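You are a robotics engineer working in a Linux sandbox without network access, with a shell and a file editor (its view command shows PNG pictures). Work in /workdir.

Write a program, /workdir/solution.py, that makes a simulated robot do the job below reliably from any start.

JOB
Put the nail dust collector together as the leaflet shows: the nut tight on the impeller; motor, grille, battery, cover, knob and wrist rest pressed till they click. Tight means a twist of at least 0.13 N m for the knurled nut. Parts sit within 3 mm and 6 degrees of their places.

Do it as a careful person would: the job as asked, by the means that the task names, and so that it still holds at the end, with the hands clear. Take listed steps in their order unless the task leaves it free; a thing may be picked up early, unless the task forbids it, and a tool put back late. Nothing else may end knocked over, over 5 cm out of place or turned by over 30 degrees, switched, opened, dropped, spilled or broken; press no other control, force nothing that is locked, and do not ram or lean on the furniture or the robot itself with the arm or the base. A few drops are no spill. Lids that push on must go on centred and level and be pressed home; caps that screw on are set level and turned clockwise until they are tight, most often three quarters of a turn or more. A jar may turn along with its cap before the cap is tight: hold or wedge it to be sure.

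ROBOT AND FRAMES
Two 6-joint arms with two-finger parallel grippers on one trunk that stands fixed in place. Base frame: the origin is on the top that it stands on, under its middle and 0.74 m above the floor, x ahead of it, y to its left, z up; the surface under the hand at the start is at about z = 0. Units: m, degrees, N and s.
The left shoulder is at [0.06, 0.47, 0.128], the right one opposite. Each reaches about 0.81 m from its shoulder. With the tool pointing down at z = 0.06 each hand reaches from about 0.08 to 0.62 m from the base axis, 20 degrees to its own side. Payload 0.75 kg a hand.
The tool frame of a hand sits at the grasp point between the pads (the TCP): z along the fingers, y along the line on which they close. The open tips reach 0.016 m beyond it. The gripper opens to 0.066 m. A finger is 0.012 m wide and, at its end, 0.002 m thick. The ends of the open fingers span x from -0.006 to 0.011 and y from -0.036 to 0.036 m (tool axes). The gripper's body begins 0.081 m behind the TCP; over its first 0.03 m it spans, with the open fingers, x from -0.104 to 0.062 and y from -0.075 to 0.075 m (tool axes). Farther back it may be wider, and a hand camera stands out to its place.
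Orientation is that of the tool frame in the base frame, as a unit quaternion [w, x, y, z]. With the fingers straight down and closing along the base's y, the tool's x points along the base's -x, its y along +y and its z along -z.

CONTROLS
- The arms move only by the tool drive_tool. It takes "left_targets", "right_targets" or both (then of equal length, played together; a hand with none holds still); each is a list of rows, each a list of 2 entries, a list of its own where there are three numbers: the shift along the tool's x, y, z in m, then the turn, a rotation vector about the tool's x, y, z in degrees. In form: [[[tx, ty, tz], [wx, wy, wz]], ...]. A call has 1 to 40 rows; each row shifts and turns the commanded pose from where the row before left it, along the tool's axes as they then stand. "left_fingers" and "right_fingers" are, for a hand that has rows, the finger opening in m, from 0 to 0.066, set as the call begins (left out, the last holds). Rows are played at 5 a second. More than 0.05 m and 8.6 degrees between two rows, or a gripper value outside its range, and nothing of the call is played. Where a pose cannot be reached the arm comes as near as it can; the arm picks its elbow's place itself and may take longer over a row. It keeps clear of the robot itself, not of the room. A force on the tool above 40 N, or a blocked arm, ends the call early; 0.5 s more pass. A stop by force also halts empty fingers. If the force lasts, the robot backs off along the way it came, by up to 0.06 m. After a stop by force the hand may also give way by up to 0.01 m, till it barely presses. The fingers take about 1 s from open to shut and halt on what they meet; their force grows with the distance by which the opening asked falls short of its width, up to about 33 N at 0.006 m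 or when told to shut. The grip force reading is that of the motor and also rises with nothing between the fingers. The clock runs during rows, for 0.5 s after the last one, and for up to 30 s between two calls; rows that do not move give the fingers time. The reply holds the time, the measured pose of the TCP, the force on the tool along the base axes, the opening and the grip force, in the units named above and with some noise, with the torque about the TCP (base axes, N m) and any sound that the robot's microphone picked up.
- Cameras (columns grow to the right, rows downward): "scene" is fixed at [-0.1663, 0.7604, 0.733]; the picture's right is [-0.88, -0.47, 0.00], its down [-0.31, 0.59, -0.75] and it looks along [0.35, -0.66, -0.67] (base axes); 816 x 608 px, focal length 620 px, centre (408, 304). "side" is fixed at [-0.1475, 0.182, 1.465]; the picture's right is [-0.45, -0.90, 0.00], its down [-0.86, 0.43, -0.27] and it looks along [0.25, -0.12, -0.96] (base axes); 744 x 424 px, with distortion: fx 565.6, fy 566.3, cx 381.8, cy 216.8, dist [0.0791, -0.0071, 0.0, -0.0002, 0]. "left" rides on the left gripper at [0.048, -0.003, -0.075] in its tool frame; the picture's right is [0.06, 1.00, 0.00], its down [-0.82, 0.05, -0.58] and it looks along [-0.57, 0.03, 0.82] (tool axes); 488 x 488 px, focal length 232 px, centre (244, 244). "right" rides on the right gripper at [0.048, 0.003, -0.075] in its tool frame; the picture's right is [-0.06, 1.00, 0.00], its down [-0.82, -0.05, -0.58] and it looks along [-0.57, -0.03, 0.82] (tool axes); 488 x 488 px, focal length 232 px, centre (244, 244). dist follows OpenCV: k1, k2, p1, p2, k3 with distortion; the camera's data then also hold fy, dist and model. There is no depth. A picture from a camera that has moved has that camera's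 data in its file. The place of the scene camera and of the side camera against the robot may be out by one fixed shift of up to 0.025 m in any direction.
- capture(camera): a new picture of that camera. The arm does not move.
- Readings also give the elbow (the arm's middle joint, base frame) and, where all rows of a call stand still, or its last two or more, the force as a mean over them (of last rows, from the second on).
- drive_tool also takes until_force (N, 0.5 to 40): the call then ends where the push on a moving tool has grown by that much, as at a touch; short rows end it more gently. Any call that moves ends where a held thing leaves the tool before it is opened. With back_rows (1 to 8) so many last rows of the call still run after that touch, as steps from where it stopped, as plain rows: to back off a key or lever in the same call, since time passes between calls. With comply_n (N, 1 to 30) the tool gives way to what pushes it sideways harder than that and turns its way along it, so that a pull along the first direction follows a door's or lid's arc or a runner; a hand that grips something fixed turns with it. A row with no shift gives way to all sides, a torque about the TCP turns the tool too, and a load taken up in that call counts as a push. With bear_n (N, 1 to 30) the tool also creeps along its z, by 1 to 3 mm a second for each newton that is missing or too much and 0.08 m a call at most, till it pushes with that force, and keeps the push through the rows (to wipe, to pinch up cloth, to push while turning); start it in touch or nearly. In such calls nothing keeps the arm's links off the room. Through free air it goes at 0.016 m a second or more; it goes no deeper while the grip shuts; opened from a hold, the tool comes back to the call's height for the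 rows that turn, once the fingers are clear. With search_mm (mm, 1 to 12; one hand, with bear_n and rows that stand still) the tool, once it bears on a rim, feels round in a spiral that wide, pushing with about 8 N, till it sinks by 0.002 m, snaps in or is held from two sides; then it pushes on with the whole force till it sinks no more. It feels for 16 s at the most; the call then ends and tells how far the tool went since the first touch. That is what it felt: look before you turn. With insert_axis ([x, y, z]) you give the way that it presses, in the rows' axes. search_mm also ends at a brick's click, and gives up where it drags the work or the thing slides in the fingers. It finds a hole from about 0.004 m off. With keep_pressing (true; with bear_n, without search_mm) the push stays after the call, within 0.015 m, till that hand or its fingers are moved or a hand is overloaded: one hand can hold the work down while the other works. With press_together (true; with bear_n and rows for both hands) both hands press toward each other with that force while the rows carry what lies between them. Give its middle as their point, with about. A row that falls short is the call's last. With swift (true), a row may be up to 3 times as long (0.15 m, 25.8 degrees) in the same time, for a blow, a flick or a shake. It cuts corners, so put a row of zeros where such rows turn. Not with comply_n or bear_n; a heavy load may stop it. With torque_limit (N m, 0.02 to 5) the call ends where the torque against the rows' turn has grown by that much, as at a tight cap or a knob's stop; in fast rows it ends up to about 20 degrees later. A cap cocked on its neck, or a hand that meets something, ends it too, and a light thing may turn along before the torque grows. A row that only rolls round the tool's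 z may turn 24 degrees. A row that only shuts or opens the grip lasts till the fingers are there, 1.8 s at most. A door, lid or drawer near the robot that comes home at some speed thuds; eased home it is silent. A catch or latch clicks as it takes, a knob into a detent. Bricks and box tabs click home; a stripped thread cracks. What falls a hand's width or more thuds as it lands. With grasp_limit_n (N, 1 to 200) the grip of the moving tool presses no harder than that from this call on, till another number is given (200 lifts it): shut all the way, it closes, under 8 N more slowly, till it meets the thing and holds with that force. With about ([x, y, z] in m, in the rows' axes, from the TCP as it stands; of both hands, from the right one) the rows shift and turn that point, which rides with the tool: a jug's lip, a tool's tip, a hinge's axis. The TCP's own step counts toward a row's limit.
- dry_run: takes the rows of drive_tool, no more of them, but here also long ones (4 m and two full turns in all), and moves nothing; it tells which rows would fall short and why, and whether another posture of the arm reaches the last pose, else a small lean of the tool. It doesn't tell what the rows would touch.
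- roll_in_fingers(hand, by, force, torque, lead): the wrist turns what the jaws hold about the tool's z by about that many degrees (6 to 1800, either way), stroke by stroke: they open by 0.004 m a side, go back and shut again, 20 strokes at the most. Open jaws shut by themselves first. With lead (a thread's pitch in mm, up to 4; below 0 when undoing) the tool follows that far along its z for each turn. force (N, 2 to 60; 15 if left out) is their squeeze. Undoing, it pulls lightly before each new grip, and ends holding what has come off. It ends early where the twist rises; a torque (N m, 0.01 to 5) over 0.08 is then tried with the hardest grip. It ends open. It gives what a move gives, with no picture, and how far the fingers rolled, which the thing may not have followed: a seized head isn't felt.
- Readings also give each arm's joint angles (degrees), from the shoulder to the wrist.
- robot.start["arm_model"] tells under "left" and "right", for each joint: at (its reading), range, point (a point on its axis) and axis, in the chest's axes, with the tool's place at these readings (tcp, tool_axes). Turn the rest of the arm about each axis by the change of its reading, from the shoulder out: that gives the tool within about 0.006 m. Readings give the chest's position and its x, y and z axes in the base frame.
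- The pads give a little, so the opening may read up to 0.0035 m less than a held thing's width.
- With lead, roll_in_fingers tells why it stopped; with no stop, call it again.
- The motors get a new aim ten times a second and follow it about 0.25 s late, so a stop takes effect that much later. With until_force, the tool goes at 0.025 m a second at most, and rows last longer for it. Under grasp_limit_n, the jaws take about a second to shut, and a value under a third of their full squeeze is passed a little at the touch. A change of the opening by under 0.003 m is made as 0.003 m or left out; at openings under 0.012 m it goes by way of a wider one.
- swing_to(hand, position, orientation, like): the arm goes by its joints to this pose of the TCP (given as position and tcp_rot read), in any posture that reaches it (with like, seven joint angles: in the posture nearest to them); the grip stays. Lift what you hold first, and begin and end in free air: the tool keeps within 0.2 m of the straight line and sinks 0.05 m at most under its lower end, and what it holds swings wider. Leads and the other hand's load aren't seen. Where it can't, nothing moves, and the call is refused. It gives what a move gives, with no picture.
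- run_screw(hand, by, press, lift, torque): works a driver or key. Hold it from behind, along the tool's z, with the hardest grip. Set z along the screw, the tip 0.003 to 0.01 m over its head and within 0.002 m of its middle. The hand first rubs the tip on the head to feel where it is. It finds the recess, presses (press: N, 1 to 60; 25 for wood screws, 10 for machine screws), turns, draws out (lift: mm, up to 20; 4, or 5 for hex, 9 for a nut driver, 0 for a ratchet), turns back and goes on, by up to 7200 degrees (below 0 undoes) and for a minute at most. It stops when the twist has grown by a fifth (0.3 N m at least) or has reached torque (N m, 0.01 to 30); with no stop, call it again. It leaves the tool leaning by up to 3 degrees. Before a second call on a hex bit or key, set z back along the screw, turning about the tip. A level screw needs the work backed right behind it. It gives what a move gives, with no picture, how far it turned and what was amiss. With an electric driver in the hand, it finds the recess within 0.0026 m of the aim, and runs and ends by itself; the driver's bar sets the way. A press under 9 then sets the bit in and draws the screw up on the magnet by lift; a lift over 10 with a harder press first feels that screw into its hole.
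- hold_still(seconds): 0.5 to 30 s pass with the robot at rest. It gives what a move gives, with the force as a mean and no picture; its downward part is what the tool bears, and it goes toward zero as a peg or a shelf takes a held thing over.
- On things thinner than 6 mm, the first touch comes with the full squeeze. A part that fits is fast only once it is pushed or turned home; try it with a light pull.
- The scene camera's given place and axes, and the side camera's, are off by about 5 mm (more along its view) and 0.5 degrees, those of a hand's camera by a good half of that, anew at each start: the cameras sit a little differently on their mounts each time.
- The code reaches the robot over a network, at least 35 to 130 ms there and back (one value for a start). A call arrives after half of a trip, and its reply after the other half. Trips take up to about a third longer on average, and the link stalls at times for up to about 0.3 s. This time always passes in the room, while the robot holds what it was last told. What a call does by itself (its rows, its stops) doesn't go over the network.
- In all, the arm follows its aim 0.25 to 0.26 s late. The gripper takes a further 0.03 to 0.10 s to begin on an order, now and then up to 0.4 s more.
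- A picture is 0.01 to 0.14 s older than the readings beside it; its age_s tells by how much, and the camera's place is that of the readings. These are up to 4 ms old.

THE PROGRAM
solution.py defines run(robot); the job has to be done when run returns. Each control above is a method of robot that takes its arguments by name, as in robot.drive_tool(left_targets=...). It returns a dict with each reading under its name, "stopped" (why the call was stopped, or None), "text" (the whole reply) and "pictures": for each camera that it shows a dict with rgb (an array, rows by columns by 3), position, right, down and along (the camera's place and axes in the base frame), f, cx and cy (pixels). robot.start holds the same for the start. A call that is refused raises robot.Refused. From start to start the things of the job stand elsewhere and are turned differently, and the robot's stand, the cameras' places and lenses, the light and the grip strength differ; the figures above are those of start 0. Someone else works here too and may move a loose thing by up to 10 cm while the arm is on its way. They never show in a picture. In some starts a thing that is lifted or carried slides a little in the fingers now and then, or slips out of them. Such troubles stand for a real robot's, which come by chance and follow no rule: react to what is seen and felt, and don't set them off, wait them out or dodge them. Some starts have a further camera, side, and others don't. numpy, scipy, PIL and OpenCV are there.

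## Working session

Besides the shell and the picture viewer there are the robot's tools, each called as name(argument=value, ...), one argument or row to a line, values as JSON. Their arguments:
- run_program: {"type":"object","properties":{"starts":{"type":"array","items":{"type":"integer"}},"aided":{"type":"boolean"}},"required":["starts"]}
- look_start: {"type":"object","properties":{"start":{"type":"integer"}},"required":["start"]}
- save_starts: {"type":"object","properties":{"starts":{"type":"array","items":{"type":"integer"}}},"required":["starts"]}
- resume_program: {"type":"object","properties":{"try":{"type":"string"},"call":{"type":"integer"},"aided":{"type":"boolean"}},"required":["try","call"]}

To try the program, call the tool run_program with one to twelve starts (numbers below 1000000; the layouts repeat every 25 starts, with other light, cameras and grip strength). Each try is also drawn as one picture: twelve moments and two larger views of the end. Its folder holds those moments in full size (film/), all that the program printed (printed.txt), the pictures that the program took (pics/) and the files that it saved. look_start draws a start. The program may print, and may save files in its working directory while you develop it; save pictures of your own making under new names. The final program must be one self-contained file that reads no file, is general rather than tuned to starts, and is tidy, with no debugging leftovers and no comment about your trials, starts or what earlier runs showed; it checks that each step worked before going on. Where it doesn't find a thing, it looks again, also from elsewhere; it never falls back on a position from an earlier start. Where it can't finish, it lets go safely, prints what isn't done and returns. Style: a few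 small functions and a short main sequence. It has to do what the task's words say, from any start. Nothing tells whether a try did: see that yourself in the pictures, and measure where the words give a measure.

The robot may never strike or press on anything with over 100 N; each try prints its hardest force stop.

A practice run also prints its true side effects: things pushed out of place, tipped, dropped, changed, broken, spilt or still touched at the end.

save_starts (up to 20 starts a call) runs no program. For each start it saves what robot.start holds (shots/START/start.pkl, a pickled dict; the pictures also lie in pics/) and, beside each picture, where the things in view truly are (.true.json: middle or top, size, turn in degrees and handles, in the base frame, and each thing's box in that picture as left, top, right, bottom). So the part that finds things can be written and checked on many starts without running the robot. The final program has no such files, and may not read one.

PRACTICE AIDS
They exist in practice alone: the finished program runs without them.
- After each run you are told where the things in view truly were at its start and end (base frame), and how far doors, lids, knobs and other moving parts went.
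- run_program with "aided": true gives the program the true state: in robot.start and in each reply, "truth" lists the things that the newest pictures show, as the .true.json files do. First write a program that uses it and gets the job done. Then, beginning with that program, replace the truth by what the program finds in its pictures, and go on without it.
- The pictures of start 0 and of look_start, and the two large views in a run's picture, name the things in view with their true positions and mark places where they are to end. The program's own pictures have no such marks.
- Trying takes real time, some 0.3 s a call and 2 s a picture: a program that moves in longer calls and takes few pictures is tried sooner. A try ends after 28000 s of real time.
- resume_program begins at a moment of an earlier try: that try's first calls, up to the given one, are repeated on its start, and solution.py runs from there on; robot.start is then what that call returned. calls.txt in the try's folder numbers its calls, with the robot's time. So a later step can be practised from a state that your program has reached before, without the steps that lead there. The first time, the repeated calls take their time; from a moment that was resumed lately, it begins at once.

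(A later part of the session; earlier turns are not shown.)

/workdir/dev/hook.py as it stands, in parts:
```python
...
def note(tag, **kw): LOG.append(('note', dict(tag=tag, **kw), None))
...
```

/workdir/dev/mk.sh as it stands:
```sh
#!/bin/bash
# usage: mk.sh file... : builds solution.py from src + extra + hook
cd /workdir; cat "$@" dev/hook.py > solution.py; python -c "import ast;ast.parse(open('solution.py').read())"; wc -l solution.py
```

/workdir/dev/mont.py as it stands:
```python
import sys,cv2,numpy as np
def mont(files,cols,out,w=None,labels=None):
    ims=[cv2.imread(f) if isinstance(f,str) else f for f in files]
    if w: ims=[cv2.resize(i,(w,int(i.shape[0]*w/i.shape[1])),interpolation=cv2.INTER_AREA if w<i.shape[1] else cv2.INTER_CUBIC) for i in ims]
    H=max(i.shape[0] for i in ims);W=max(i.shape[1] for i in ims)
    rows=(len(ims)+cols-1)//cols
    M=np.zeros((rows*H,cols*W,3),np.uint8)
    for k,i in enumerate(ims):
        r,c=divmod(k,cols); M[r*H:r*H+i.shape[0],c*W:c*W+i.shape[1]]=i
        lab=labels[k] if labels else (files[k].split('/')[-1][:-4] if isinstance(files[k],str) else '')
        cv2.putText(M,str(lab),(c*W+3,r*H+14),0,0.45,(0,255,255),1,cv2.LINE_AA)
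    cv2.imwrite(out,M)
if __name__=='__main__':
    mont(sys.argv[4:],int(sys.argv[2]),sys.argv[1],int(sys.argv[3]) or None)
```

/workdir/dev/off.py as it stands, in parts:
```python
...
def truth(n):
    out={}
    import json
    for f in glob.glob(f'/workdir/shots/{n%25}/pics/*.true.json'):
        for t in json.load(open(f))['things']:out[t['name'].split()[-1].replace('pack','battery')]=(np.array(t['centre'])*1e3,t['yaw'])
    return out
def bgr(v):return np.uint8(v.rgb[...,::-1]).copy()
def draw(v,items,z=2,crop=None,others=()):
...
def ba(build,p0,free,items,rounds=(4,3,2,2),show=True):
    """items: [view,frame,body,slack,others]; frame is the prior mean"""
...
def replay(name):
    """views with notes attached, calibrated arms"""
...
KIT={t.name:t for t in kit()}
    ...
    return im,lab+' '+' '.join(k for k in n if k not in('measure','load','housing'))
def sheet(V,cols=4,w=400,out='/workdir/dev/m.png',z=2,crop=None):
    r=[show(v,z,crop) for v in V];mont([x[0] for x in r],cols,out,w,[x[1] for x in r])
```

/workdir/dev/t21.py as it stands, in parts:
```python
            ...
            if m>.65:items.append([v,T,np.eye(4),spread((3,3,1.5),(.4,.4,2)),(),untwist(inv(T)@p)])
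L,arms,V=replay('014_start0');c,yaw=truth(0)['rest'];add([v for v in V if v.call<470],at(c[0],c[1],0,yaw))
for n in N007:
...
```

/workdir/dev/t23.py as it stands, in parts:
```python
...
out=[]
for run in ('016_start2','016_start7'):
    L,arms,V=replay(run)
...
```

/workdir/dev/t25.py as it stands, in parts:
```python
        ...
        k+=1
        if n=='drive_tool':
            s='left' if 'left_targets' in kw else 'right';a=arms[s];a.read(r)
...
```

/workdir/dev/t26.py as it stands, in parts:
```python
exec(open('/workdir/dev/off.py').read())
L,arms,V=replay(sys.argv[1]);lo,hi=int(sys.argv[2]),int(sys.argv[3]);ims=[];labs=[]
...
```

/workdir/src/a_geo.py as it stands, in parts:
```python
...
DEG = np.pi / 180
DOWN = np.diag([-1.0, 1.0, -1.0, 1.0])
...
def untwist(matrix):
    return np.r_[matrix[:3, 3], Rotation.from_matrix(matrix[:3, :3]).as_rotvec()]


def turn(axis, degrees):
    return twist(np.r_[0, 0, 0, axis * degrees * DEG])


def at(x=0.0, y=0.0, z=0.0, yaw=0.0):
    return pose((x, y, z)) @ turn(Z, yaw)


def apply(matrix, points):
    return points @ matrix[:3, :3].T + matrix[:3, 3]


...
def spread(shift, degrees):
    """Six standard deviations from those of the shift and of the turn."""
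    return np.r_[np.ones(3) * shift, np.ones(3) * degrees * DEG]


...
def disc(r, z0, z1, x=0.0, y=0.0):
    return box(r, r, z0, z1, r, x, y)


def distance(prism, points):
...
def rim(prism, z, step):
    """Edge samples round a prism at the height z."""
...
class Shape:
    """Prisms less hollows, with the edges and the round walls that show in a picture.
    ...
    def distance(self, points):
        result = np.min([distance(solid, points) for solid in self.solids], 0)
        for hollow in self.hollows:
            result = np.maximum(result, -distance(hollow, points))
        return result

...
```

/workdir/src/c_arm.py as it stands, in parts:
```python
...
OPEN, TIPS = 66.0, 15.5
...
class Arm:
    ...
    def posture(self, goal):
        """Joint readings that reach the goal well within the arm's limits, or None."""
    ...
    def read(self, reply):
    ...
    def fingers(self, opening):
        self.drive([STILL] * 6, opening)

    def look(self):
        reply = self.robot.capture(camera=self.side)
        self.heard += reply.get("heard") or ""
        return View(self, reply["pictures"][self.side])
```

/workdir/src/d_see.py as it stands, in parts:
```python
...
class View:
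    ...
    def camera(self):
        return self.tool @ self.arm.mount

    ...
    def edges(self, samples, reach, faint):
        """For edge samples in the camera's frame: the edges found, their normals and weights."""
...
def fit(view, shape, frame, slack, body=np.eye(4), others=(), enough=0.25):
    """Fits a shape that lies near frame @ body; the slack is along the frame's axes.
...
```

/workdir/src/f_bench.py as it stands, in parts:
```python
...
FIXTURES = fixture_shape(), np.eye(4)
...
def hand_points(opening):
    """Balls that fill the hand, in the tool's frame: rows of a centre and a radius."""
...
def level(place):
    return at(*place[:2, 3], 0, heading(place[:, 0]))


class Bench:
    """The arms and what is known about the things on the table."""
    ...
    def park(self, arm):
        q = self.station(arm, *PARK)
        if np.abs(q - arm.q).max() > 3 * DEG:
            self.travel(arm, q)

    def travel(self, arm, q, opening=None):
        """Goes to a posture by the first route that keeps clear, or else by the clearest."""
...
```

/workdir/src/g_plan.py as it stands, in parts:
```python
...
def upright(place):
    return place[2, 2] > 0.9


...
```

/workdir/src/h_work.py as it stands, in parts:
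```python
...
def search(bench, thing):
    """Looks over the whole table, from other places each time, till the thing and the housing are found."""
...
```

```bash
cd /workdir && cat dev/leaf.py | head -30; cat > dev/t27.py <<'E'
exec(open('/workdir/dev/off.py').read())
L,arms,V=replay('016_start11');k=0;a=arms['right'];b=hand_points(55)
for n,kw,r in L[1:]:
    if n=='note':continue
    k+=1
    if n=='drive_tool' and 'right_targets' in kw and 478<k<524:
        a.read(r);T=a.tool;P=apply(T,b[:,:3]);d=FIXTURES[0].distance(P)-b[:,3];i=d.argmin()
        print(k,apply(T,TIPS*Z),'x',T[:3,0],'q',(a.q/DEG).round(),'gap %.1f'%d[i],b[i],P[i],'OOR' if 'reach' in r['text'] else '')
print(a.pivots)
E
python dev/t27.py | cut -c1-200; ls runs/016_start11/film
```

```text
import json,cv2,numpy as np,sys
sys.path.insert(0,'dev')
from mont import mont
fs=[f'runs/003_start0/pics/{n:03d}_right.png' for n in (3,6,8,10,12,15,17,19)]
mont([cv2.rotate(cv2.imread(f),cv2.ROTATE_180) for f in fs[:6]],3,'dev/m.png',650)
fs=[f'runs/003_start0/pics/{n:03d}_right.png' for n in (23,25,27,29,32,34,36,39,42)]+[f'runs/003_start0/pics/{n:03d}_left.png' for n in (46,48,50)]
mont(fs,4,'dev/m2.png')
480 [ 153.36 -345.05   27.98] x [ 0.55 -0.81  0.2 ] q [ 68. -22. 152. -14.  54. -49.] gap 10.1 [ 7.5 28.5 14.5  1. ] [ 133.86 -367.04   30.39] 
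481 [ 155.29 -346.08   28.17] x [ 0.55 -0.81  0.2 ] q [ 67. -22. 152. -14.  54. -49.] gap 10.3 [ 7.5 28.5 14.5  1. ] [ 135.82 -368.1    30.54] 
482 [ 155.07 -346.33   27.42] x [ 0.55 -0.81  0.2 ] q [ 67. -22. 152. -14.  54. -49.] gap 9.7 [ 7.5 28.5 14.5  1. ] [ 135.59 -368.33   29.9 ] OOR
483 [ 158.13 -343.83   28.06] x [ 0.56 -0.81  0.2 ] q [ 67. -22. 151. -15.  54. -49.] gap 13.1 [ 7.5 28.5 14.5  1. ] [ 138.75 -365.96   30.11] 
484 [ 157.28 -349.21  118.47] x [ 0.55 -0.8   0.22] q [ 67. -33. 139. -13.  77. -54.] gap 41.6 [  7.   38.5 -28.   10. ] [ 124.27 -368.7   162.67] 
485 [ 148.3  -333.87   95.09] x [ 0.54 -0.81  0.21] q [ 71. -29. 141. -13.  72. -48.] gap 43.8 [ 13.   43.5 -52.   12. ] [ 111.03 -356.84  163.65] 
487 [ 151.72 -344.17   39.95] x [ 0.56 -0.8   0.21] q [ 69. -24. 150. -14.  58. -49.] gap 19.0 [ 7.5 28.5 14.5  1. ] [ 132.42 -366.31   42.5 ] OOR
489 [ 153.77 -347.45   34.52] x [ 0.56 -0.8   0.21] q [ 68. -23. 151. -14.  56. -49.] gap 13.4 [ 7.5 28.5 14.5  1. ] [ 134.45 -369.58   37.06] OOR
490 [ 152.58 -345.24   29.49] x [ 0.55 -0.81  0.19] q [ 68. -23. 152. -14.  54. -48.] gap 10.4 [ 7.5 28.5 14.5  1. ] [ 132.93 -367.12   31.65] 
491 [ 153.21 -345.34   27.61] x [ 0.55 -0.81  0.21] q [ 68. -22. 151. -14.  54. -48.] gap 9.8 [ 7.5 28.5 14.5  1. ] [ 133.67 -367.27   30.2 ] 
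492 [ 153.17 -345.46   27.53] x [ 0.55 -0.81  0.21] q [ 68. -21. 151. -14.  54. -48.] gap 9.7 [ 7.5 28.5 14.5  1. ] [ 133.59 -367.35   30.18] OOR
493 [ 153.17 -345.56   27.43] x [ 0.55 -0.81  0.21] q [ 68. -21. 151. -14.  54. -48.] gap 9.5 [ 7.5 28.5 14.5  1. ] [ 133.59 -367.44   30.07] OOR
494 [ 153.17 -345.65   27.43] x [ 0.55 -0.81  0.21] q [ 68. -21. 151. -14.  54. -48.] gap 9.5 [ 7.5 28.5 14.5  1. ] [ 133.59 -367.54   30.07] OOR
495 [ 153.07 -345.76   27.33] x [ 0.55 -0.81  0.21] q [ 68. -21. 151. -14.  54. -48.] gap 9.3 [ 7.5 28.5 14.5  1. ] [ 133.49 -367.64   29.97] OOR
496 [ 153.36 -345.84   27.33] x [ 0.55 -0.81  0.21] q [ 68. -21. 151. -14.  54. -48.] gap 9.4 [ 7.5 28.5 14.5  1. ] [ 133.78 -367.73   29.97] OOR
497 [ 153.35 -345.94   27.33] x [ 0.55 -0.81  0.21] q [ 68. -21. 151. -14.  54. -48.] gap 9.3 [ 7.5 28.5 14.5  1. ] [ 133.77 -367.83   29.97] OOR
498 [ 153.35 -346.04   27.23] x [ 0.55 -0.81  0.21] q [ 68. -21. 151. -14.  54. -48.] gap 9.2 [ 7.5 28.5 14.5  1. ] [ 133.77 -367.93   29.87] OOR
499 [ 153.27 -346.11   27.24] x [ 0.55 -0.81  0.21] q [ 68. -21. 151. -14.  54. -49.] gap 9.1 [ 7.5 28.5 14.5  1. ] [ 133.69 -367.99   29.95] OOR
500 [ 153.32 -346.26   27.15] x [ 0.55 -0.81  0.21] q [ 68. -21. 151. -14.  54. -48.] gap 9.0 [ 7.5 28.5 14.5  1. ] [ 133.74 -368.14   29.85] OOR
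501 [ 153.32 -346.35   27.15] x [ 0.55 -0.81  0.21] q [ 68. -21. 151. -14.  54. -48.] gap 8.9 [ 7.5 28.5 14.5  1. ] [ 133.74 -368.23   29.85] OOR
502 [ 156.45 -343.52   27.93] x [ 0.56 -0.81  0.21] q [ 68. -22. 151. -15.  54. -48.] gap 12.5 [ 7.5 28.5 14.5  1. ] [ 137.07 -365.64   30.1 ] 
503 [ 161.52 -353.55  125.07] x [ 0.58 -0.78  0.25] q [ 68. -34. 139. -15.  79. -55.] gap 41.5 [  7.   38.5 -28.   10. ] [ 127.97 -373.57  168.62] 
504 [ 149.38 -332.91   93.48] x [ 0.55 -0.81  0.21] q [ 71. -28. 141. -13.  71. -49.] gap 44.7 [ 13.   43.5 -52.   12. ] [ 112.3  -356.04  162.09] 
506 [ 154.3  -344.34   37.39] x [ 0.55 -0.81  0.22] q [ 68. -23. 150. -14.  57. -48.] gap 17.4 [ 7.5 28.5 14.5  1. ] [ 134.77 -366.3    39.93] OOR
508 [ 151.24 -345.14   30.57] x [ 0.54 -0.82  0.19] q [ 68. -23. 152. -13.  55. -48.] gap 10.7 [ 7.5 28.5 14.5  1. ] [ 131.28 -366.74   32.68] 
509 [ 153.7  -345.33   28.99] x [ 0.54 -0.82  0.2 ] q [ 68. -22. 151. -14.  54. -48.] gap 10.6 [ 7.5 28.5 14.5  1. ] [ 133.94 -367.1    31.35] 
510 [ 153.8  -345.58   30.55] x [ 0.56 -0.81  0.2 ] q [ 68. -23. 151. -14.  55. -49.] gap 11.3 [ 7.5 28.5 14.5  1. ] [ 134.44 -367.7    32.88] 
511 [ 152.55 -345.45   30.74] x [ 0.54 -0.82  0.2 ] q [ 68. -23. 151. -14.  55. -48.] gap 11.1 [ 7.5 28.5 14.5  1. ] [ 132.81 -367.23   33.  ] 
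512 [ 154.79 -345.87   29.45] x [ 0.55 -0.81  0.2 ] q [ 68. -22. 151. -14.  54. -49.] gap 10.8 [ 7.5 28.5 14.5  1. ] [ 135.32 -367.89   31.76] 
513 [ 152.95 -344.65   29.88] x [ 0.54 -0.81  0.2 ] q [ 68. -22. 151. -14.  55. -48.] gap 11.3 [ 7.5 28.5 14.5  1. ] [ 133.23 -366.45   32.18] 
514 [ 152.28 -345.35   29.17] x [ 0.55 -0.81  0.2 ] q [ 68. -22. 152. -14.  55. -48.] gap 10.1 [ 7.5 28.5 14.5  1. ] [ 132.68 -367.26   31.5 ] 
515 [ 153.18 -345.42   29.33] x [ 0.55 -0.81  0.21] q [ 68. -22. 151. -14.  55. -48.] gap 10.5 [ 7.5 28.5 14.5  1. ] [ 133.64 -367.37   31.74] 
516 [ 152.77 -345.26   29.02] x [ 0.55 -0.81  0.2 ] q [ 68. -23. 152. -14.  54. -48.] gap 10.2 [ 7.5 28.5 14.5  1. ] [ 133.11 -367.13   31.23] 
517 [ 154.41 -344.66   30.45] x [ 0.55 -0.81  0.2 ] q [ 68. -23. 152. -15.  54. -48.] gap 11.9 [ 7.5 28.5 14.5  1. ] [ 134.85 -366.64   32.45] 
518 [ 153.52 -345.     29.53] x [ 0.55 -0.81  0.2 ] q [ 68. -22. 152. -14.  54. -48.] gap 10.9 [ 7.5 28.5 14.5  1. ] [ 133.9  -366.9    31.71] 
519 [ 154.   -345.25   28.41] x [ 0.55 -0.81  0.2 ] q [ 68. -22. 151. -14.  54. -49.] gap 10.5 [ 7.5 28.5 14.5  1. ] [ 134.44 -367.18   30.84] 
520 [ 154.   -345.45   28.31] x [ 0.55 -0.81  0.2 ] q [ 68. -22. 151. -14.  54. -49.] gap 10.3 [ 7.5 28.5 14.5  1. ] [ 134.43 -367.37   30.74] OOR
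521 [ 156.8  -343.96   28.54] x [ 0.55 -0.81  0.21] q [ 68. -22. 151. -15.  54. -49.] gap 12.6 [ 7.5 28.5 14.5  1. ] [ 137.36 -366.02   30.77] 
522 [ 157.81 -343.56   28.59] x [ 0.55 -0.81  0.21] q [ 67. -22. 151. -15.  54. -49.] gap 13.4 [ 7.5 28.5 14.5  1. ] [ 138.4  -365.66   30.7 ] OOR
523 [ 157.85 -343.21   28.69] x [ 0.55 -0.81  0.2 ] q [ 67. -22. 151. -15.  54. -49.] gap 13.7 [ 7.5 28.5 14.5  1. ] [ 138.41 -365.28   30.8 ] OOR
[[  60.  -470.1   80. ]
 [  60.  -470.1  128. ]
 [ 132.  -433.8  423.1]
 [ 310.6 -343.8  427.9]
 [ 399.9 -298.9  430.4]
 [ 397.8 -299.9  325.7]]
00_0s.png
01_43s.png
02_80s.png
03_105s.png
04_188s.png
05_263s.png
06_372s.png
07_517s.png
08_718s.png
09_843s.png
10_1007s.png
11_1138s.png
```

View /workdir/runs/016_start11/film.png

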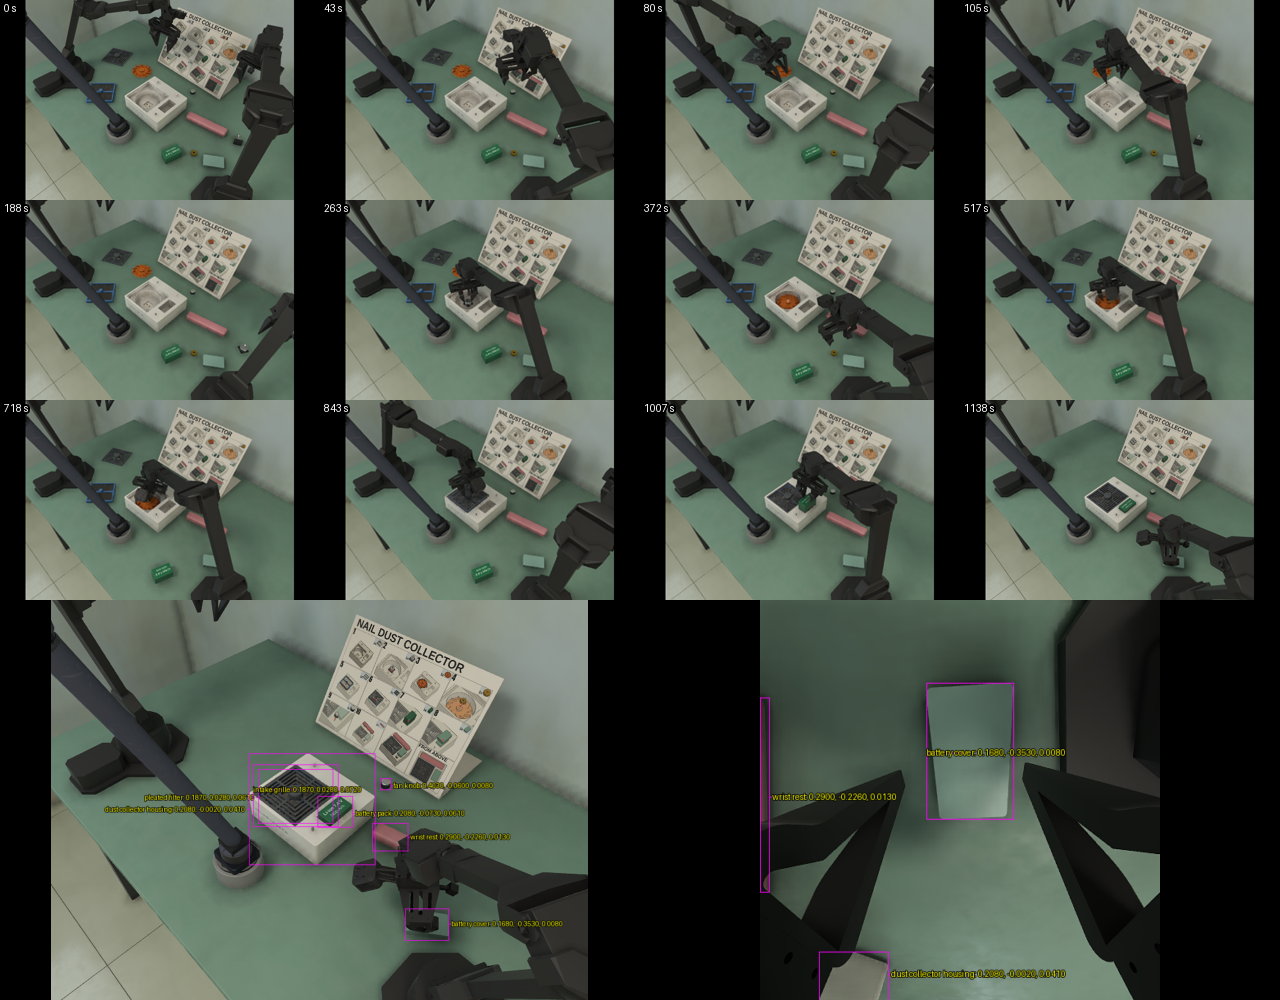

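```bash
cd /workdir && cat > dev/x7.py <<'E'

import re
def run(robot):
    b = Bench(robot)
    for a in b.arms: b.park(a)
    def sweep(a, centre, beta, yaw, z, r0, tilt=0):
        T0 = at(*centre, z, beta) @ at(r0) @ turn(Y, tilt) @ turn(Z, yaw) @ DOWN @ at(z=-TIPS)
        up = at(z=200) @ T0
        poses = [a.tool, up] + [at(*(-2.5 * k * turn(Z, beta)[:2, 0])) @ T0 for k in range(38)]
        rows = [[(s[:3] / 1000).tolist(), (s[3:] / DEG).tolist()] for s in (untwist(inv(p) @ q) for p, q in zip(poses, poses[1:]))]
        try: t = robot.dry_run(**{a.side + '_targets': rows})['text']
        except robot.Refused as e: t = 'REF ' + str(e)
        note('dry', side=a.side, poses=poses, text=t, key=(centre, beta, yaw, z, tilt), opening=a.opening)
        return t
    a = b.arms[1]; a.fingers(55)
    for beta in range(-15, 136, 15):
        for yaw, z in ((90, 4), (0, 4), (180, 4), (90, 35)):
            t = sweep(a, (60, -470), beta, yaw, z, 200)
        if beta == 45: print(t[:700])
    for beta in (-120, -90, -60, -30, 0):
        for yaw in (90, 0, 180):
            sweep(a, (0, 0), beta, yaw, 4, 160)
    for beta in (45, 75):
        for tilt in (-24, 24):
            sweep(a, (60, -470), beta, 90, 6, 200, tilt)
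    b.travel(a, a.posture(at(130, -330, 190, 60) @ DOWN), OPEN); a.look()
    b.travel(a, a.posture(at(220, -450, 190, 10) @ DOWN), OPEN); a.look()
E
dev/mk.sh src/[a-i]*.py dev/x7.py; cat > dev/t28.py <<'E'
exec(open('/workdir/dev/off.py').read())
for n in range(25):
    T=truth(n);o=[]
    for k,(c,yaw) in T.items():
        if k in KIT and k not in('leaflet','housing'):
            P=apply(at(c[0],c[1],0,yaw),KIT[k].shape.edges[:,:3]);P[:,2]=10;d=FIXTURES[0].distance(P).min()
            if d<45:o.append((k,c[:2].round().tolist(),yaw,round(d)))
    print(n,o)
E
python dev/t28.py
```

```text
1390 solution.py
0 [('grille', [265.0, 444.0], 43.0, 13), ('cover', [222.0, -394.0], -48.0, 33)]
1 [('knob', [116.0, -352.0], 61.0, 6)]
2 [('filter', [208.0, 275.0], 161.0, 42)]
3 [('battery', [85.0, -34.0], -8.0, 4)]
4 [('filter', [-36.0, 271.0], -37.0, 11), ('motor', [93.0, -333.0], 89.0, 19), ('grille', [256.0, 433.0], 25.0, 9), ('knob', [-94.0, -42.0], 54.0, 41)]
5 []
6 []
7 [('filter', [140.0, 102.0], 96.0, 41), ('knob', [137.0, -324.0], 179.0, 39)]
8 [('filter', [216.0, 310.0], 16.0, 25)]
9 [('grille', [285.0, 500.0], -148.0, 35)]
10 []
11 [('filter', [85.0, 253.0], 135.0, 28), ('cover', [168.0, -353.0], -144.0, 1)]
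12 [('grille', [284.0, 447.0], 18.0, 41), ('knob', [173.0, -367.0], 62.0, 23)]
13 []
14 [('motor', [85.0, 52.0], 161.0, 27)]
15 [('battery', [187.0, -348.0], 41.0, 23), ('rest', [257.0, -471.0], -20.0, 23)]
16 [('filter', [207.0, 285.0], 95.0, 36)]
17 [('nut', [215.0, -447.0], -9.0, 43), ('cover', [161.0, -347.0], 65.0, 1)]
18 [('cover', [213.0, -429.0], 149.0, 10)]
19 [('nut', [99.0, -334.0], 25.0, 22), ('cover', [218.0, -416.0], -79.0, 36)]
20 [('nut', [96.0, -349.0], 90.0, 7), ('knob', [19.0, -316.0], -28.0, 40)]
21 [('filter', [24.0, 162.0], -50.0, 27), ('grille', [292.0, 463.0], -122.0, 42)]
22 [('grille', [263.0, 453.0], -24.0, 17)]
23 [('nut', [-82.0, 42.0], -68.0, 30), ('grille', [283.0, 492.0], -108.0, 40)]
24 []
```

run_program(
  starts=[11],
)

```text
start 11: the program ran to its end; ended at 25 s after 70 calls; force stops 0; side effects: none; picture: runs/017_start11/film.png
truly, at the start (base frame, m): fan impeller middle [0.337, 0.238, 0.006], turned 49.0 degrees; pleated filter middle [0.085, 0.253, 0.013], turned 135.0 degrees; fan motor middle [0.32, -0.366, 0.015], turned 26.0 degrees; knurled nut middle [0.147, -0.276, 0.005], turned 122.0 degrees; intake grille middle [0.322, 0.434, 0.009], turned -67.0 degrees; battery pack middle [0.076, -0.223, 0.021], turned 72.0 degrees; battery cover middle [0.168, -0.353, 0.008], turned -144.0 degrees; fan knob middle [0.403, -0.06, 0.008], turned -163.0 degrees; wrist rest middle [0.29, -0.226, 0.013], turned 102.0 degrees; dust collector housing middle [0.21, 0.0, 0.041], turned -90.0 degrees; dust collector leaflet middle [0.554, 0.028, 0.133], turned -90.0 degrees
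truly, at the end (base frame, m): fan impeller middle [0.337, 0.238, 0.006], turned 49.0 degrees; pleated filter middle [0.085, 0.253, 0.013], turned 135.0 degrees; fan motor middle [0.32, -0.366, 0.015], turned 26.0 degrees; knurled nut middle [0.147, -0.276, 0.005], turned 122.0 degrees; intake grille middle [0.322, 0.434, 0.009], turned -67.0 degrees; battery pack middle [0.076, -0.223, 0.021], turned 72.0 degrees; battery cover middle [0.168, -0.353, 0.008], turned -144.0 degrees; fan knob middle [0.403, -0.06, 0.008], turned -163.0 degrees; wrist rest middle [0.29, -0.226, 0.013], turned 102.0 degrees
right hand would fall short: row 18, 19, 20, 21, 22, 23, 24, 25, 26, 27, 28, 29, 30, 31, 32, 33, 34, 35, 36, 37, 38, 39 (row 18: the arm would meet the robot's body; short by 0.005 m and 0.0 degrees; no clear posture reaches the last pose from here)
calls 70 cpu 1
```

```bash
cd /workdir; cat > dev/t29.py <<'E'
exec(open('/workdir/dev/off.py').read())
import re
L,arms,V=replay('017_start11')
for l in L:
    if l[0]=='note' and l[1]['tag']=='dry':
        d=l[1];m=re.search(r'\(row (\d+): ([^;)]*)',d['text'])
        if not m:print(d['key'],d['text'][:80]);continue
        k=int(m.group(1));T=d['poses'][k];b=hand_points(d['opening']);P=apply(T,b[:,:3]);g=FIXTURES[0].distance(P)-b[:,3];i=g.argmin()
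        print(d['key'],'row',k,'r',round(norm(apply(T,TIPS*Z)[:2]-d['key'][0])),m.group(2)[:34],'gap %.0f'%g[i],b[i],P[i].round())
mont([bgr(v) for v in V],2,'/workdir/dev/m.png',700)
E
python dev/t29.py
```

```text
((60, -470), -15, 90, 4, 0) row 16 r 165 the arm would meet the robot's bod gap 17 [ -3.  59. -89.  19.] [ 163. -495.  108.]
((60, -470), -15, 0, 4, 0) row 28 r 135 the arm would meet the robot's bod gap 3 [ 48.   0. -90.  14.] [ 144. -493.  110.]
((60, -470), -15, 180, 4, 0) row 1 r 200 joint 6 at its end (1 is at the sh gap 142 [ 0.  28.5 14.5  1. ] [ 246. -549.  205.]
((60, -470), -15, 90, 35, 0) row 18 r 160 the arm would meet the robot's bod gap 12 [ -3.  59. -89.  19.] [ 158. -493.  140.]
((60, -470), 0, 90, 4, 0) row 18 r 160 the arm would meet the robot's bod gap 12 [ -3.  59. -89.  19.] [ 161. -467.  108.]
((60, -470), 0, 0, 4, 0) row 29 r 132 the arm would meet the robot's bod gap 0 [ 48.   0. -90.  14.] [ 144. -470.  110.]
((60, -470), 0, 180, 4, 0) row 1 r 200 joint 6 at its end (1 is at the sh gap 142 [ 0.  28.5 14.5  1. ] [ 260. -498.  205.]
((60, -470), 0, 90, 35, 0) row 20 r 155 the arm would meet the robot's bod gap 7 [ -3.  59. -89.  19.] [ 156. -467.  140.]
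((60, -470), 15, 90, 4, 0) row 16 r 165 the arm would meet the robot's bod gap 17 [ -3.  59. -89.  19.] [ 162. -440.  108.]
((60, -470), 15, 0, 4, 0) row 28 r 135 the arm would meet the robot's bod gap 3 [ 48.   0. -90.  14.] [ 144. -447.  110.]
((60, -470), 15, 180, 4, 0) row 1 r 200 joint 6 at its end (1 is at the sh gap 142 [ 0.  28.5 14.5  1. ] [ 261. -446.  205.]
((60, -470), 15, 90, 35, 0) row 19 r 158 the arm would meet the robot's bod gap 10 [ -3.  59. -89.  19.] [ 154. -442.  140.]
((60, -470), 30, 90, 4, 0) row 15 r 168 the arm would meet the robot's bod gap 16 [-10.   38.5 -28.   10. ] [ 167. -397.   48.]
((60, -470), 30, 0, 4, 0) row 29 r 133 the arm would meet the robot's bod gap 1 [ 48.   0. -90.  14.] [ 133. -428.  110.]
((60, -470), 30, 180, 4, 0) row 1 r 200 joint 6 at its end (1 is at the sh gap 142 [ 0.  28.5 14.5  1. ] [ 247. -395.  205.]
((60, -470), 30, 90, 35, 0) row 18 r 160 the arm would meet the robot's bod gap 12 [ -3.  59. -89.  19.] [ 146. -417.  140.]
((60, -470), 45, 90, 4, 0) row 15 r 168 the arm would meet the robot's bod gap 13 [-3.  31.5 -5.   5. ] [ 154. -372.   24.]
((60, -470), 45, 0, 4, 0) row 28 r 135 the arm would meet the robot's bod gap 3 [ 48.   0. -90.  14.] [ 122. -408.  110.]
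((60, -470), 45, 180, 4, 0) row 1 r 200 joint 6 at its end (1 is at the sh gap 142 [ 0.  28.5 14.5  1. ] [ 222. -349.  205.]
((60, -470), 45, 90, 35, 0) row 18 r 160 the arm would meet the robot's bod gap 12 [ -3.  59. -89.  19.] [ 129. -396.  140.]
((60, -470), 60, 90, 4, 0) row 17 r 162 the arm would meet the robot's bod gap 10 [ 7.  31.5 -5.   5. ] [ 132. -360.   24.]
((60, -470), 60, 0, 4, 0) row 28 r 135 the arm would meet the robot's bod gap 3 [ 48.   0. -90.  14.] [ 104. -395.  110.]
((60, -470), 60, 180, 4, 0) row 1 r 200 joint 6 at its end (1 is at the sh gap 142 [  0.  -28.5  14.5   1. ] [ 135. -283.  205.]
((60, -470), 60, 90, 35, 0) row 19 r 158 the arm would meet the robot's bod gap 10 [ -3.  59. -89.  19.] [ 107. -383.  140.]
((60, -470), 75, 90, 4, 0) row 19 r 158 the arm would meet the robot's bod gap 10 [ -3.  59. -89.  19.] [  83. -374.  108.]
((60, -470), 75, 0, 4, 0) row 30 r 130 the arm would meet the robot's bod gap -2 [ 48.   0. -90.  14.] [  81. -391.  110.]
((60, -470), 75, 180, 4, 0) row 1 r 200 joint 6 at its end (1 is at the sh gap 142 [ 0.  28.5 14.5  1. ] [ 139. -284.  205.]
((60, -470), 75, 90, 35, 0) row 21 r 152 the arm would meet the robot's bod gap 5 [ -3.  59. -89.  19.] [  81. -379.  140.]
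((60, -470), 90, 90, 4, 0) row 17 r 162 the arm would meet the robot's bod gap 15 [ -3.  59. -89.  19.] [  57. -366.  108.]
((60, -470), 90, 0, 4, 0) row 29 r 132 the arm would meet the robot's bod gap 0 [ 48.   0. -90.  14.] [  60. -386.  110.]
((60, -470), 90, 180, 4, 0) row 1 r 200 joint 6 at its end (1 is at the sh gap 142 [ 0.  28.5 14.5  1. ] [  89. -270.  205.]
((60, -470), 90, 90, 35, 0) row 19 r 158 the arm would meet the robot's bod gap 10 [ -3.  59. -89.  19.] [  57. -372.  140.]
((60, -470), 105, 90, 4, 0) row 1 r 200 joint 6 at its end (1 is at the sh gap 114 [ 0.  28.5 14.5  1. ] [  16. -304.  205.]
((60, -470), 105, 0, 4, 0) row 28 r 135 the arm would meet the robot's bod gap 3 [ 48.   0. -90.  14.] [  37. -386.  109.]
((60, -470), 105, 180, 4, 0) row 1 r 200 joint 6 at its end (1 is at the sh gap 142 [ 0.  28.5 14.5  1. ] [  36. -269.  205.]
((60, -470), 105, 90, 35, 0) row 1 r 200 joint 6 at its end (1 is at the sh gap 132 [ 0.  28.5 14.5  1. ] [  16. -304.  236.]
((60, -470), 120, 90, 4, 0) row 1 r 200 joint 6 at its end (1 is at the sh gap 114 [ 0.  28.5 14.5  1. ] [ -26. -321.  205.]
((60, -470), 120, 0, 4, 0) row 29 r 133 the arm would meet the robot's bod gap -6 [ 7.5 28.5 14.5  1. ] [ -27. -376.    5.]
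((60, -470), 120, 180, 4, 0) row 1 r 200 joint 6 at its end (1 is at the sh gap 142 [ 0.  28.5 14.5  1. ] [ -15. -283.  205.]
((60, -470), 120, 90, 35, 0) row 1 r 200 joint 6 at its end (1 is at the sh gap 132 [ 0.  28.5 14.5  1. ] [ -26. -321.  236.]
((60, -470), 135, 90, 4, 0) row 1 r 200 joint 6 at its end (1 is at the sh gap 114 [ 0.  28.5 14.5  1. ] [ -61. -349.  205.]
((60, -470), 135, 0, 4, 0) row 10 r 180 the arm would meet the robot's bod gap -6 [ 7.  31.5 -5.   5. ] [ -85. -370.   24.]
((60, -470), 135, 180, 4, 0) row 1 r 200 joint 6 at its end (1 is at the sh gap 142 [ 0.  28.5 14.5  1. ] [ -61. -308.  205.]
((60, -470), 135, 90, 35, 0) row 1 r 200 joint 6 at its end (1 is at the sh gap 132 [ 0.  28.5 14.5  1. ] [ -61. -349.  236.]
((0, 0), -120, 90, 4, 0) row 25 r 102 the arm would meet the robot's bod gap -8 [ -3.  59. -89.  19.] [-19. -39. 108.]
((0, 0), -120, 0, 4, 0) row 1 r 160 joint 6 at its end (1 is at the sh gap 62 [ 48.   0. -90.  14.] [-56. -97. 310.]
((0, 0), -120, 180, 4, 0) row 11 r 138 the arm would meet the robot's bod gap -3 [ -92.   12. -115.   20.] [-33. -33. 134.]
((0, 0), -90, 90, 4, 0) row 28 r 95 the arm would meet the robot's bod gap -14 [ -3.  59. -89.  19.] [  3. -36. 108.]
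((0, 0), -90, 0, 4, 0) row 1 r 160 joint 6 at its end (1 is at the sh gap 92 [ 48.   0. -90.  14.] [   0. -112.  310.]
((0, 0), -90, 180, 4, 0) row 14 r 130 the arm would meet the robot's bod gap -4 [ -92.   12. -115.   20.] [-12. -38. 134.]
((0, 0), -60, 90, 4, 0) row 27 r 97 the arm would meet the robot's bod gap -12 [ -3.  59. -89.  19.] [ 22. -32. 108.]
((0, 0), -60, 0, 4, 0) row 33 r 82 the arm would meet the robot's bod gap -9 [ 48.   0. -90.  14.] [ 17. -30. 110.]
((0, 0), -60, 180, 4, 0) row 17 r 122 the arm would meet the robot's bod gap -5 [ -92.   12. -115.   20.] [  5. -32. 134.]
((0, 0), -30, 90, 4, 0) row 27 r 97 the arm would meet the robot's bod gap -12 [ -3.  59. -89.  19.] [ 35. -17. 108.]
((0, 0), -30, 0, 4, 0) row 34 r 80 the arm would meet the robot's bod gap -10 [ 48.   0. -90.  14.] [ 28. -16. 110.]
((0, 0), -30, 180, 4, 0) row 20 r 115 the arm would meet the robot's bod gap -9 [ -92.   12. -115.   20.] [ 14. -22. 134.]
((0, 0), 0, 90, 4, 0) row 29 r 92 the arm would meet the robot's bod gap -15 [ -3.  59. -89.  19.] [ 34.   3. 108.]
((0, 0), 0, 0, 4, 0) row 34 r 80 the arm would meet the robot's bod gap -10 [ 48.   0. -90.  14.] [ 32.   0. 110.]
((0, 0), 0, 180, 4, 0) row 20 r 115 the arm would meet the robot's bod gap -8 [ -92.   12. -115.   20.] [ 23. -12. 134.]
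((60, -470), 45, 90, 6, -24) row 2 r 200 the arm would meet the robot's bod gap 15 [ -3.  59. -89.  19.] [ 131. -395.   77.]
((60, -470), 45, 90, 6, 24) row 26 r 140 the arm would meet the robot's bod gap -5 [ 0.  28.5 14.5  1. ] [ 141. -389.   19.]
((60, -470), 75, 90, 6, -24) row 2 r 200 the arm would meet the robot's bod gap 15 [ -3.  59. -89.  19.] [  84. -369.   77.]
((60, -470), 75, 90, 6, 24) row 30 r 130 the arm would meet the robot's bod gap -4 [ 7.5 28.5 14.5  1. ] [  94. -371.   19.]
```

View /workdir/dev/m.png

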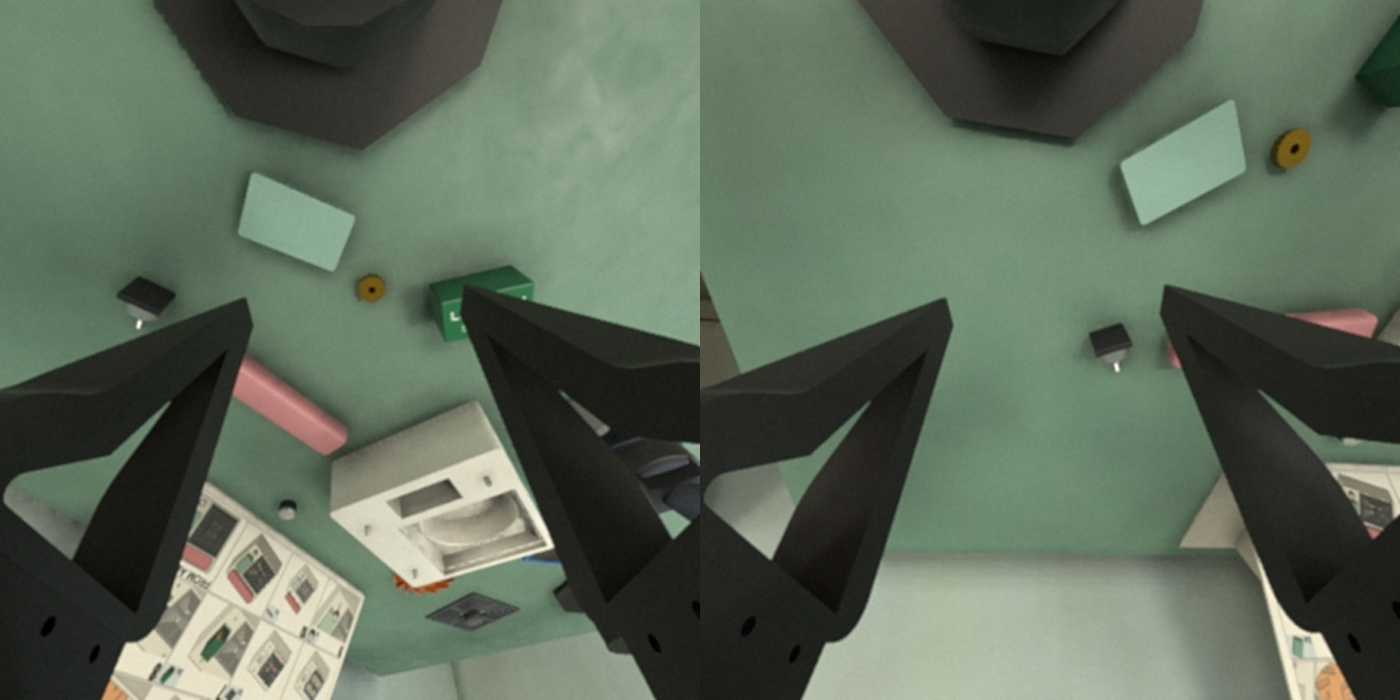

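```bash
cd /workdir && cat > dev/t30.py <<'E'
exec(open('/workdir/dev/off.py').read())
from collections import defaultdict
D=defaultdict(list)
for run in ('014_start0','016_start0','016_start2','016_start7','016_start11'):
    try:L,arms,V=replay(run)
    except Exception as e:print(run,e);continue
    seen=defaultdict(int)
    for v in V:
        if 'measure' in v.notes and v.notes['measure']['match']>.42 and upright(v.notes['measure']['place']):
            seen[v.name]+=1
            if seen[v.name]>6:continue
            P=v.notes['measure']['place'];t=KIT[v.name]
            Q,m=fit(v,t.shape,level(P),spread((3,3,3),(.5,.5,2)))
            D[v.name].append((run[-2:],round(norm(v.camera[:3,3]-Q[:3,3])),round(float(Q[2,3]),1),round(float(m),2)))
for k,x in D.items():print(k,*x)
E
python dev/t30.py
```

```text
filter ('t0', 205, -0.2, 0.95) ('t0', 135, 0.2, 0.86) ('t2', 200, 0.9, 0.91) ('t2', 131, 1.3, 0.8) ('t2', 112, 1.5, 0.73) ('t7', 198, -2.7, 0.89) ('t7', 130, -2.1, 0.82) ('t7', 111, -2.0, 0.73) ('t7', 197, -2.8, 0.91) ('t7', 131, -2.3, 0.8) ('t7', 111, -2.2, 0.76) ('11', 200, -0.3, 0.94) ('11', 132, 0.1, 0.85) ('11', 114, 0.2, 0.79)
grille ('t0', 194, -0.2, 0.6) ('t0', 125, -0.3, 0.58) ('t2', 195, -0.1, 0.55) ('t2', 123, 0.2, 0.62) ('t2', 107, 0.3, 0.62) ('t2', 192, 0.2, 0.6) ('t2', 124, 0.4, 0.67) ('t2', 107, 0.2, 0.68) ('11', 194, -0.3, 0.63) ('11', 124, -0.3, 0.7) ('11', 107, -0.3, 0.68)
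battery ('t0', 225, -3.7, 0.77) ('t0', 154, -3.0, 0.75) ('t0', 222, -3.4, 0.7) ('t0', 156, -3.2, 0.75) ('t2', 219, -2.1, 0.58) ('t2', 144, -1.6, 0.59) ('t2', 125, -1.1, 0.55) ('11', 228, -3.8, 0.66) ('11', 149, -1.8, 0.76) ('11', 135, -2.3, 0.77)
cover ('t0', 197, -1.1, 0.92) ('t0', 129, -1.1, 0.98) ('t2', 189, 0.6, 0.97) ('t2', 120, 0.4, 0.97) ('t2', 99, 0.4, 0.8) ('11', 193, 0.4, 0.91) ('11', 159, 0.5, 0.88) ('11', 196, 0.5, 0.97) ('11', 139, 0.7, 0.98) ('11', 197, 0.5, 0.98) ('11', 143, 0.4, 0.98)
knob ('t0', 197, -0.2, 0.72) ('t0', 127, 1.9, 0.8) ('t2', 185, 0.0, 0.73) ('t2', 116, 1.0, 0.69) ('t2', 98, 0.9, 0.56)
motor ('t0', 202, 0.6, 0.64) ('t0', 151, 1.2, 0.57) ('t0', 120, -2.5, 0.53) ('t2', 193, 1.8, 0.62) ('t2', 142, 1.1, 0.61) ('t2', 105, -1.3, 0.56) ('t7', 192, 1.1, 0.69) ('t7', 144, 1.6, 0.57) ('t7', 108, -0.5, 0.56) ('11', 196, 3.1, 0.64) ('11', 150, 2.3, 0.59) ('11', 116, 1.0, 0.58)
impeller ('t0', 195, -1.5, 0.85) ('t0', 123, -1.2, 0.71) ('t0', 106, -1.0, 0.58) ('t2', 190, -1.0, 0.83) ('t2', 119, -0.4, 0.75) ('t2', 104, -0.1, 0.67) ('t7', 188, -0.9, 0.83) ('t7', 116, -0.2, 0.64) ('t7', 100, 0.2, 0.55) ('11', 191, -1.6, 0.88) ('11', 119, -0.9, 0.7) ('11', 104, -0.7, 0.62)
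nut ('t0', 195, -1.3, 0.78) ('t0', 125, -1.8, 0.82) ('t0', 110, -2.7, 0.77) ('t0', 193, -1.5, 0.75) ('t0', 126, -2.0, 0.79) ('t0', 110, -2.8, 0.81) ('t2', 183, 0.1, 0.63) ('t2', 115, -1.4, 0.63) ('t2', 98, -1.9, 0.65) ('t2', 181, 0.0, 0.67) ('t2', 114, -0.8, 0.65) ('t2', 98, -2.2, 0.66) ('t7', 182, -1.4, 0.67) ('t7', 116, -2.2, 0.71) ('t7', 100, -2.3, 0.69) ('11', 198, -2.3, 0.75) ('11', 122, -1.8, 0.67) ('11', 191, -2.0, 0.78) ('11', 122, -1.5, 0.65) ('11', 109, -2.8, 0.63)
rest ('t2', 184, 1.0, 0.98) ('t2', 128, 1.9, 0.96) ('t2', 99, 2.2, 0.83) ('t2', 184, 1.3, 0.97) ('t2', 126, 2.1, 0.96) ('t2', 101, 1.9, 0.87)
```

```bash
cd /workdir && cat > dev/t31.py <<'E'
exec(open('/workdir/dev/off.py').read())
from collections import defaultdict
I=defaultdict(list)
for run in ('014_start0','016_start0','016_start2','016_start7','016_start11'):
    L,arms,V=replay(run);seen=defaultdict(int)
    for v in V:
        if 'measure' in v.notes and v.notes['measure']['match']>.42 and upright(v.notes['measure']['place']) and v.name in('nut','battery','rest','knob','impeller','motor'):
            seen[v.name]+=1
            if seen[v.name]>4:continue
            P=v.notes['measure']['place'];t=KIT[v.name];sl=spread((3,3,.02),(.3,.3,2))
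            Q,m=fit(v,t.shape,level(P),sl);I[v.name].append([v,level(Q),np.eye(4),sl,()])
    del L
def nut(top,r,hole,h):return Shape([disc(top,0,h)],[rim(disc(top,0,h),h,2),rim(disc(hole,0,h),h,1.5),rim(disc(r,0,h),0,3)])
ba(nut,dict(top=11.6,r=12,hole=3.25,h=9),['top','r','hole'],I['nut'])
ba(nut,dict(top=11.6,r=12,hole=3.25,h=9),['top','r','hole','h'],I['nut'])
ba(block_shape,dict(a=35,b=19,h=42,r=1),['a','b','h'],I['battery'])
ba(block_shape,dict(a=35,b=19,h=42,r=1),['a','b'],I['battery'])
ba(knob_shape,dict(top=11.1,r=11.8,h=14.8),['top','r','h'],I['knob'])
ba(impeller_shape,dict(r=52,t=2,hub=11.7,hole=3.15),['r','t','hub','hole'],I['impeller'])
ba(rest_shape,dict(a=90,b=19,h=13,r=10.1),['a','b','h','r'],I['rest'])
mont([draw(it[0],[(KIT[k].shape,it[1])],3,60) for k in('battery','rest') for it in I[k][:4]],4,'/workdir/dev/m.png',450)
E
python dev/t31.py
```

```text
15 top=11.38(0.03) r=11.74(0.05) hole=3.23(0.03) match [0.63 0.67 0.77]
15 top=11.44(0.04) r=11.90(0.09) hole=3.25(0.03) h=8.50(0.26) match [0.63 0.67 0.78]
10 a=35.08(0.17) b=18.75(0.09) h=41.22(0.45) match [0.52 0.58 0.63]
10 a=34.80(0.08) b=18.60(0.03) match [0.51 0.57 0.64]
5 top=11.09(0.06) r=11.05(0.12) h=16.64(0.41) match [0.62 0.72 0.76]
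12 r=51.64(0.04) t=2.07(0.12) hub=11.70(0.03) hole=3.25(0.05) match [0.54 0.69 0.82]
4 a=87.56(1.71) b=18.69(0.10) h=12.89(1.14) r=5.79(2.88) match [0.85 0.96 0.97]
```

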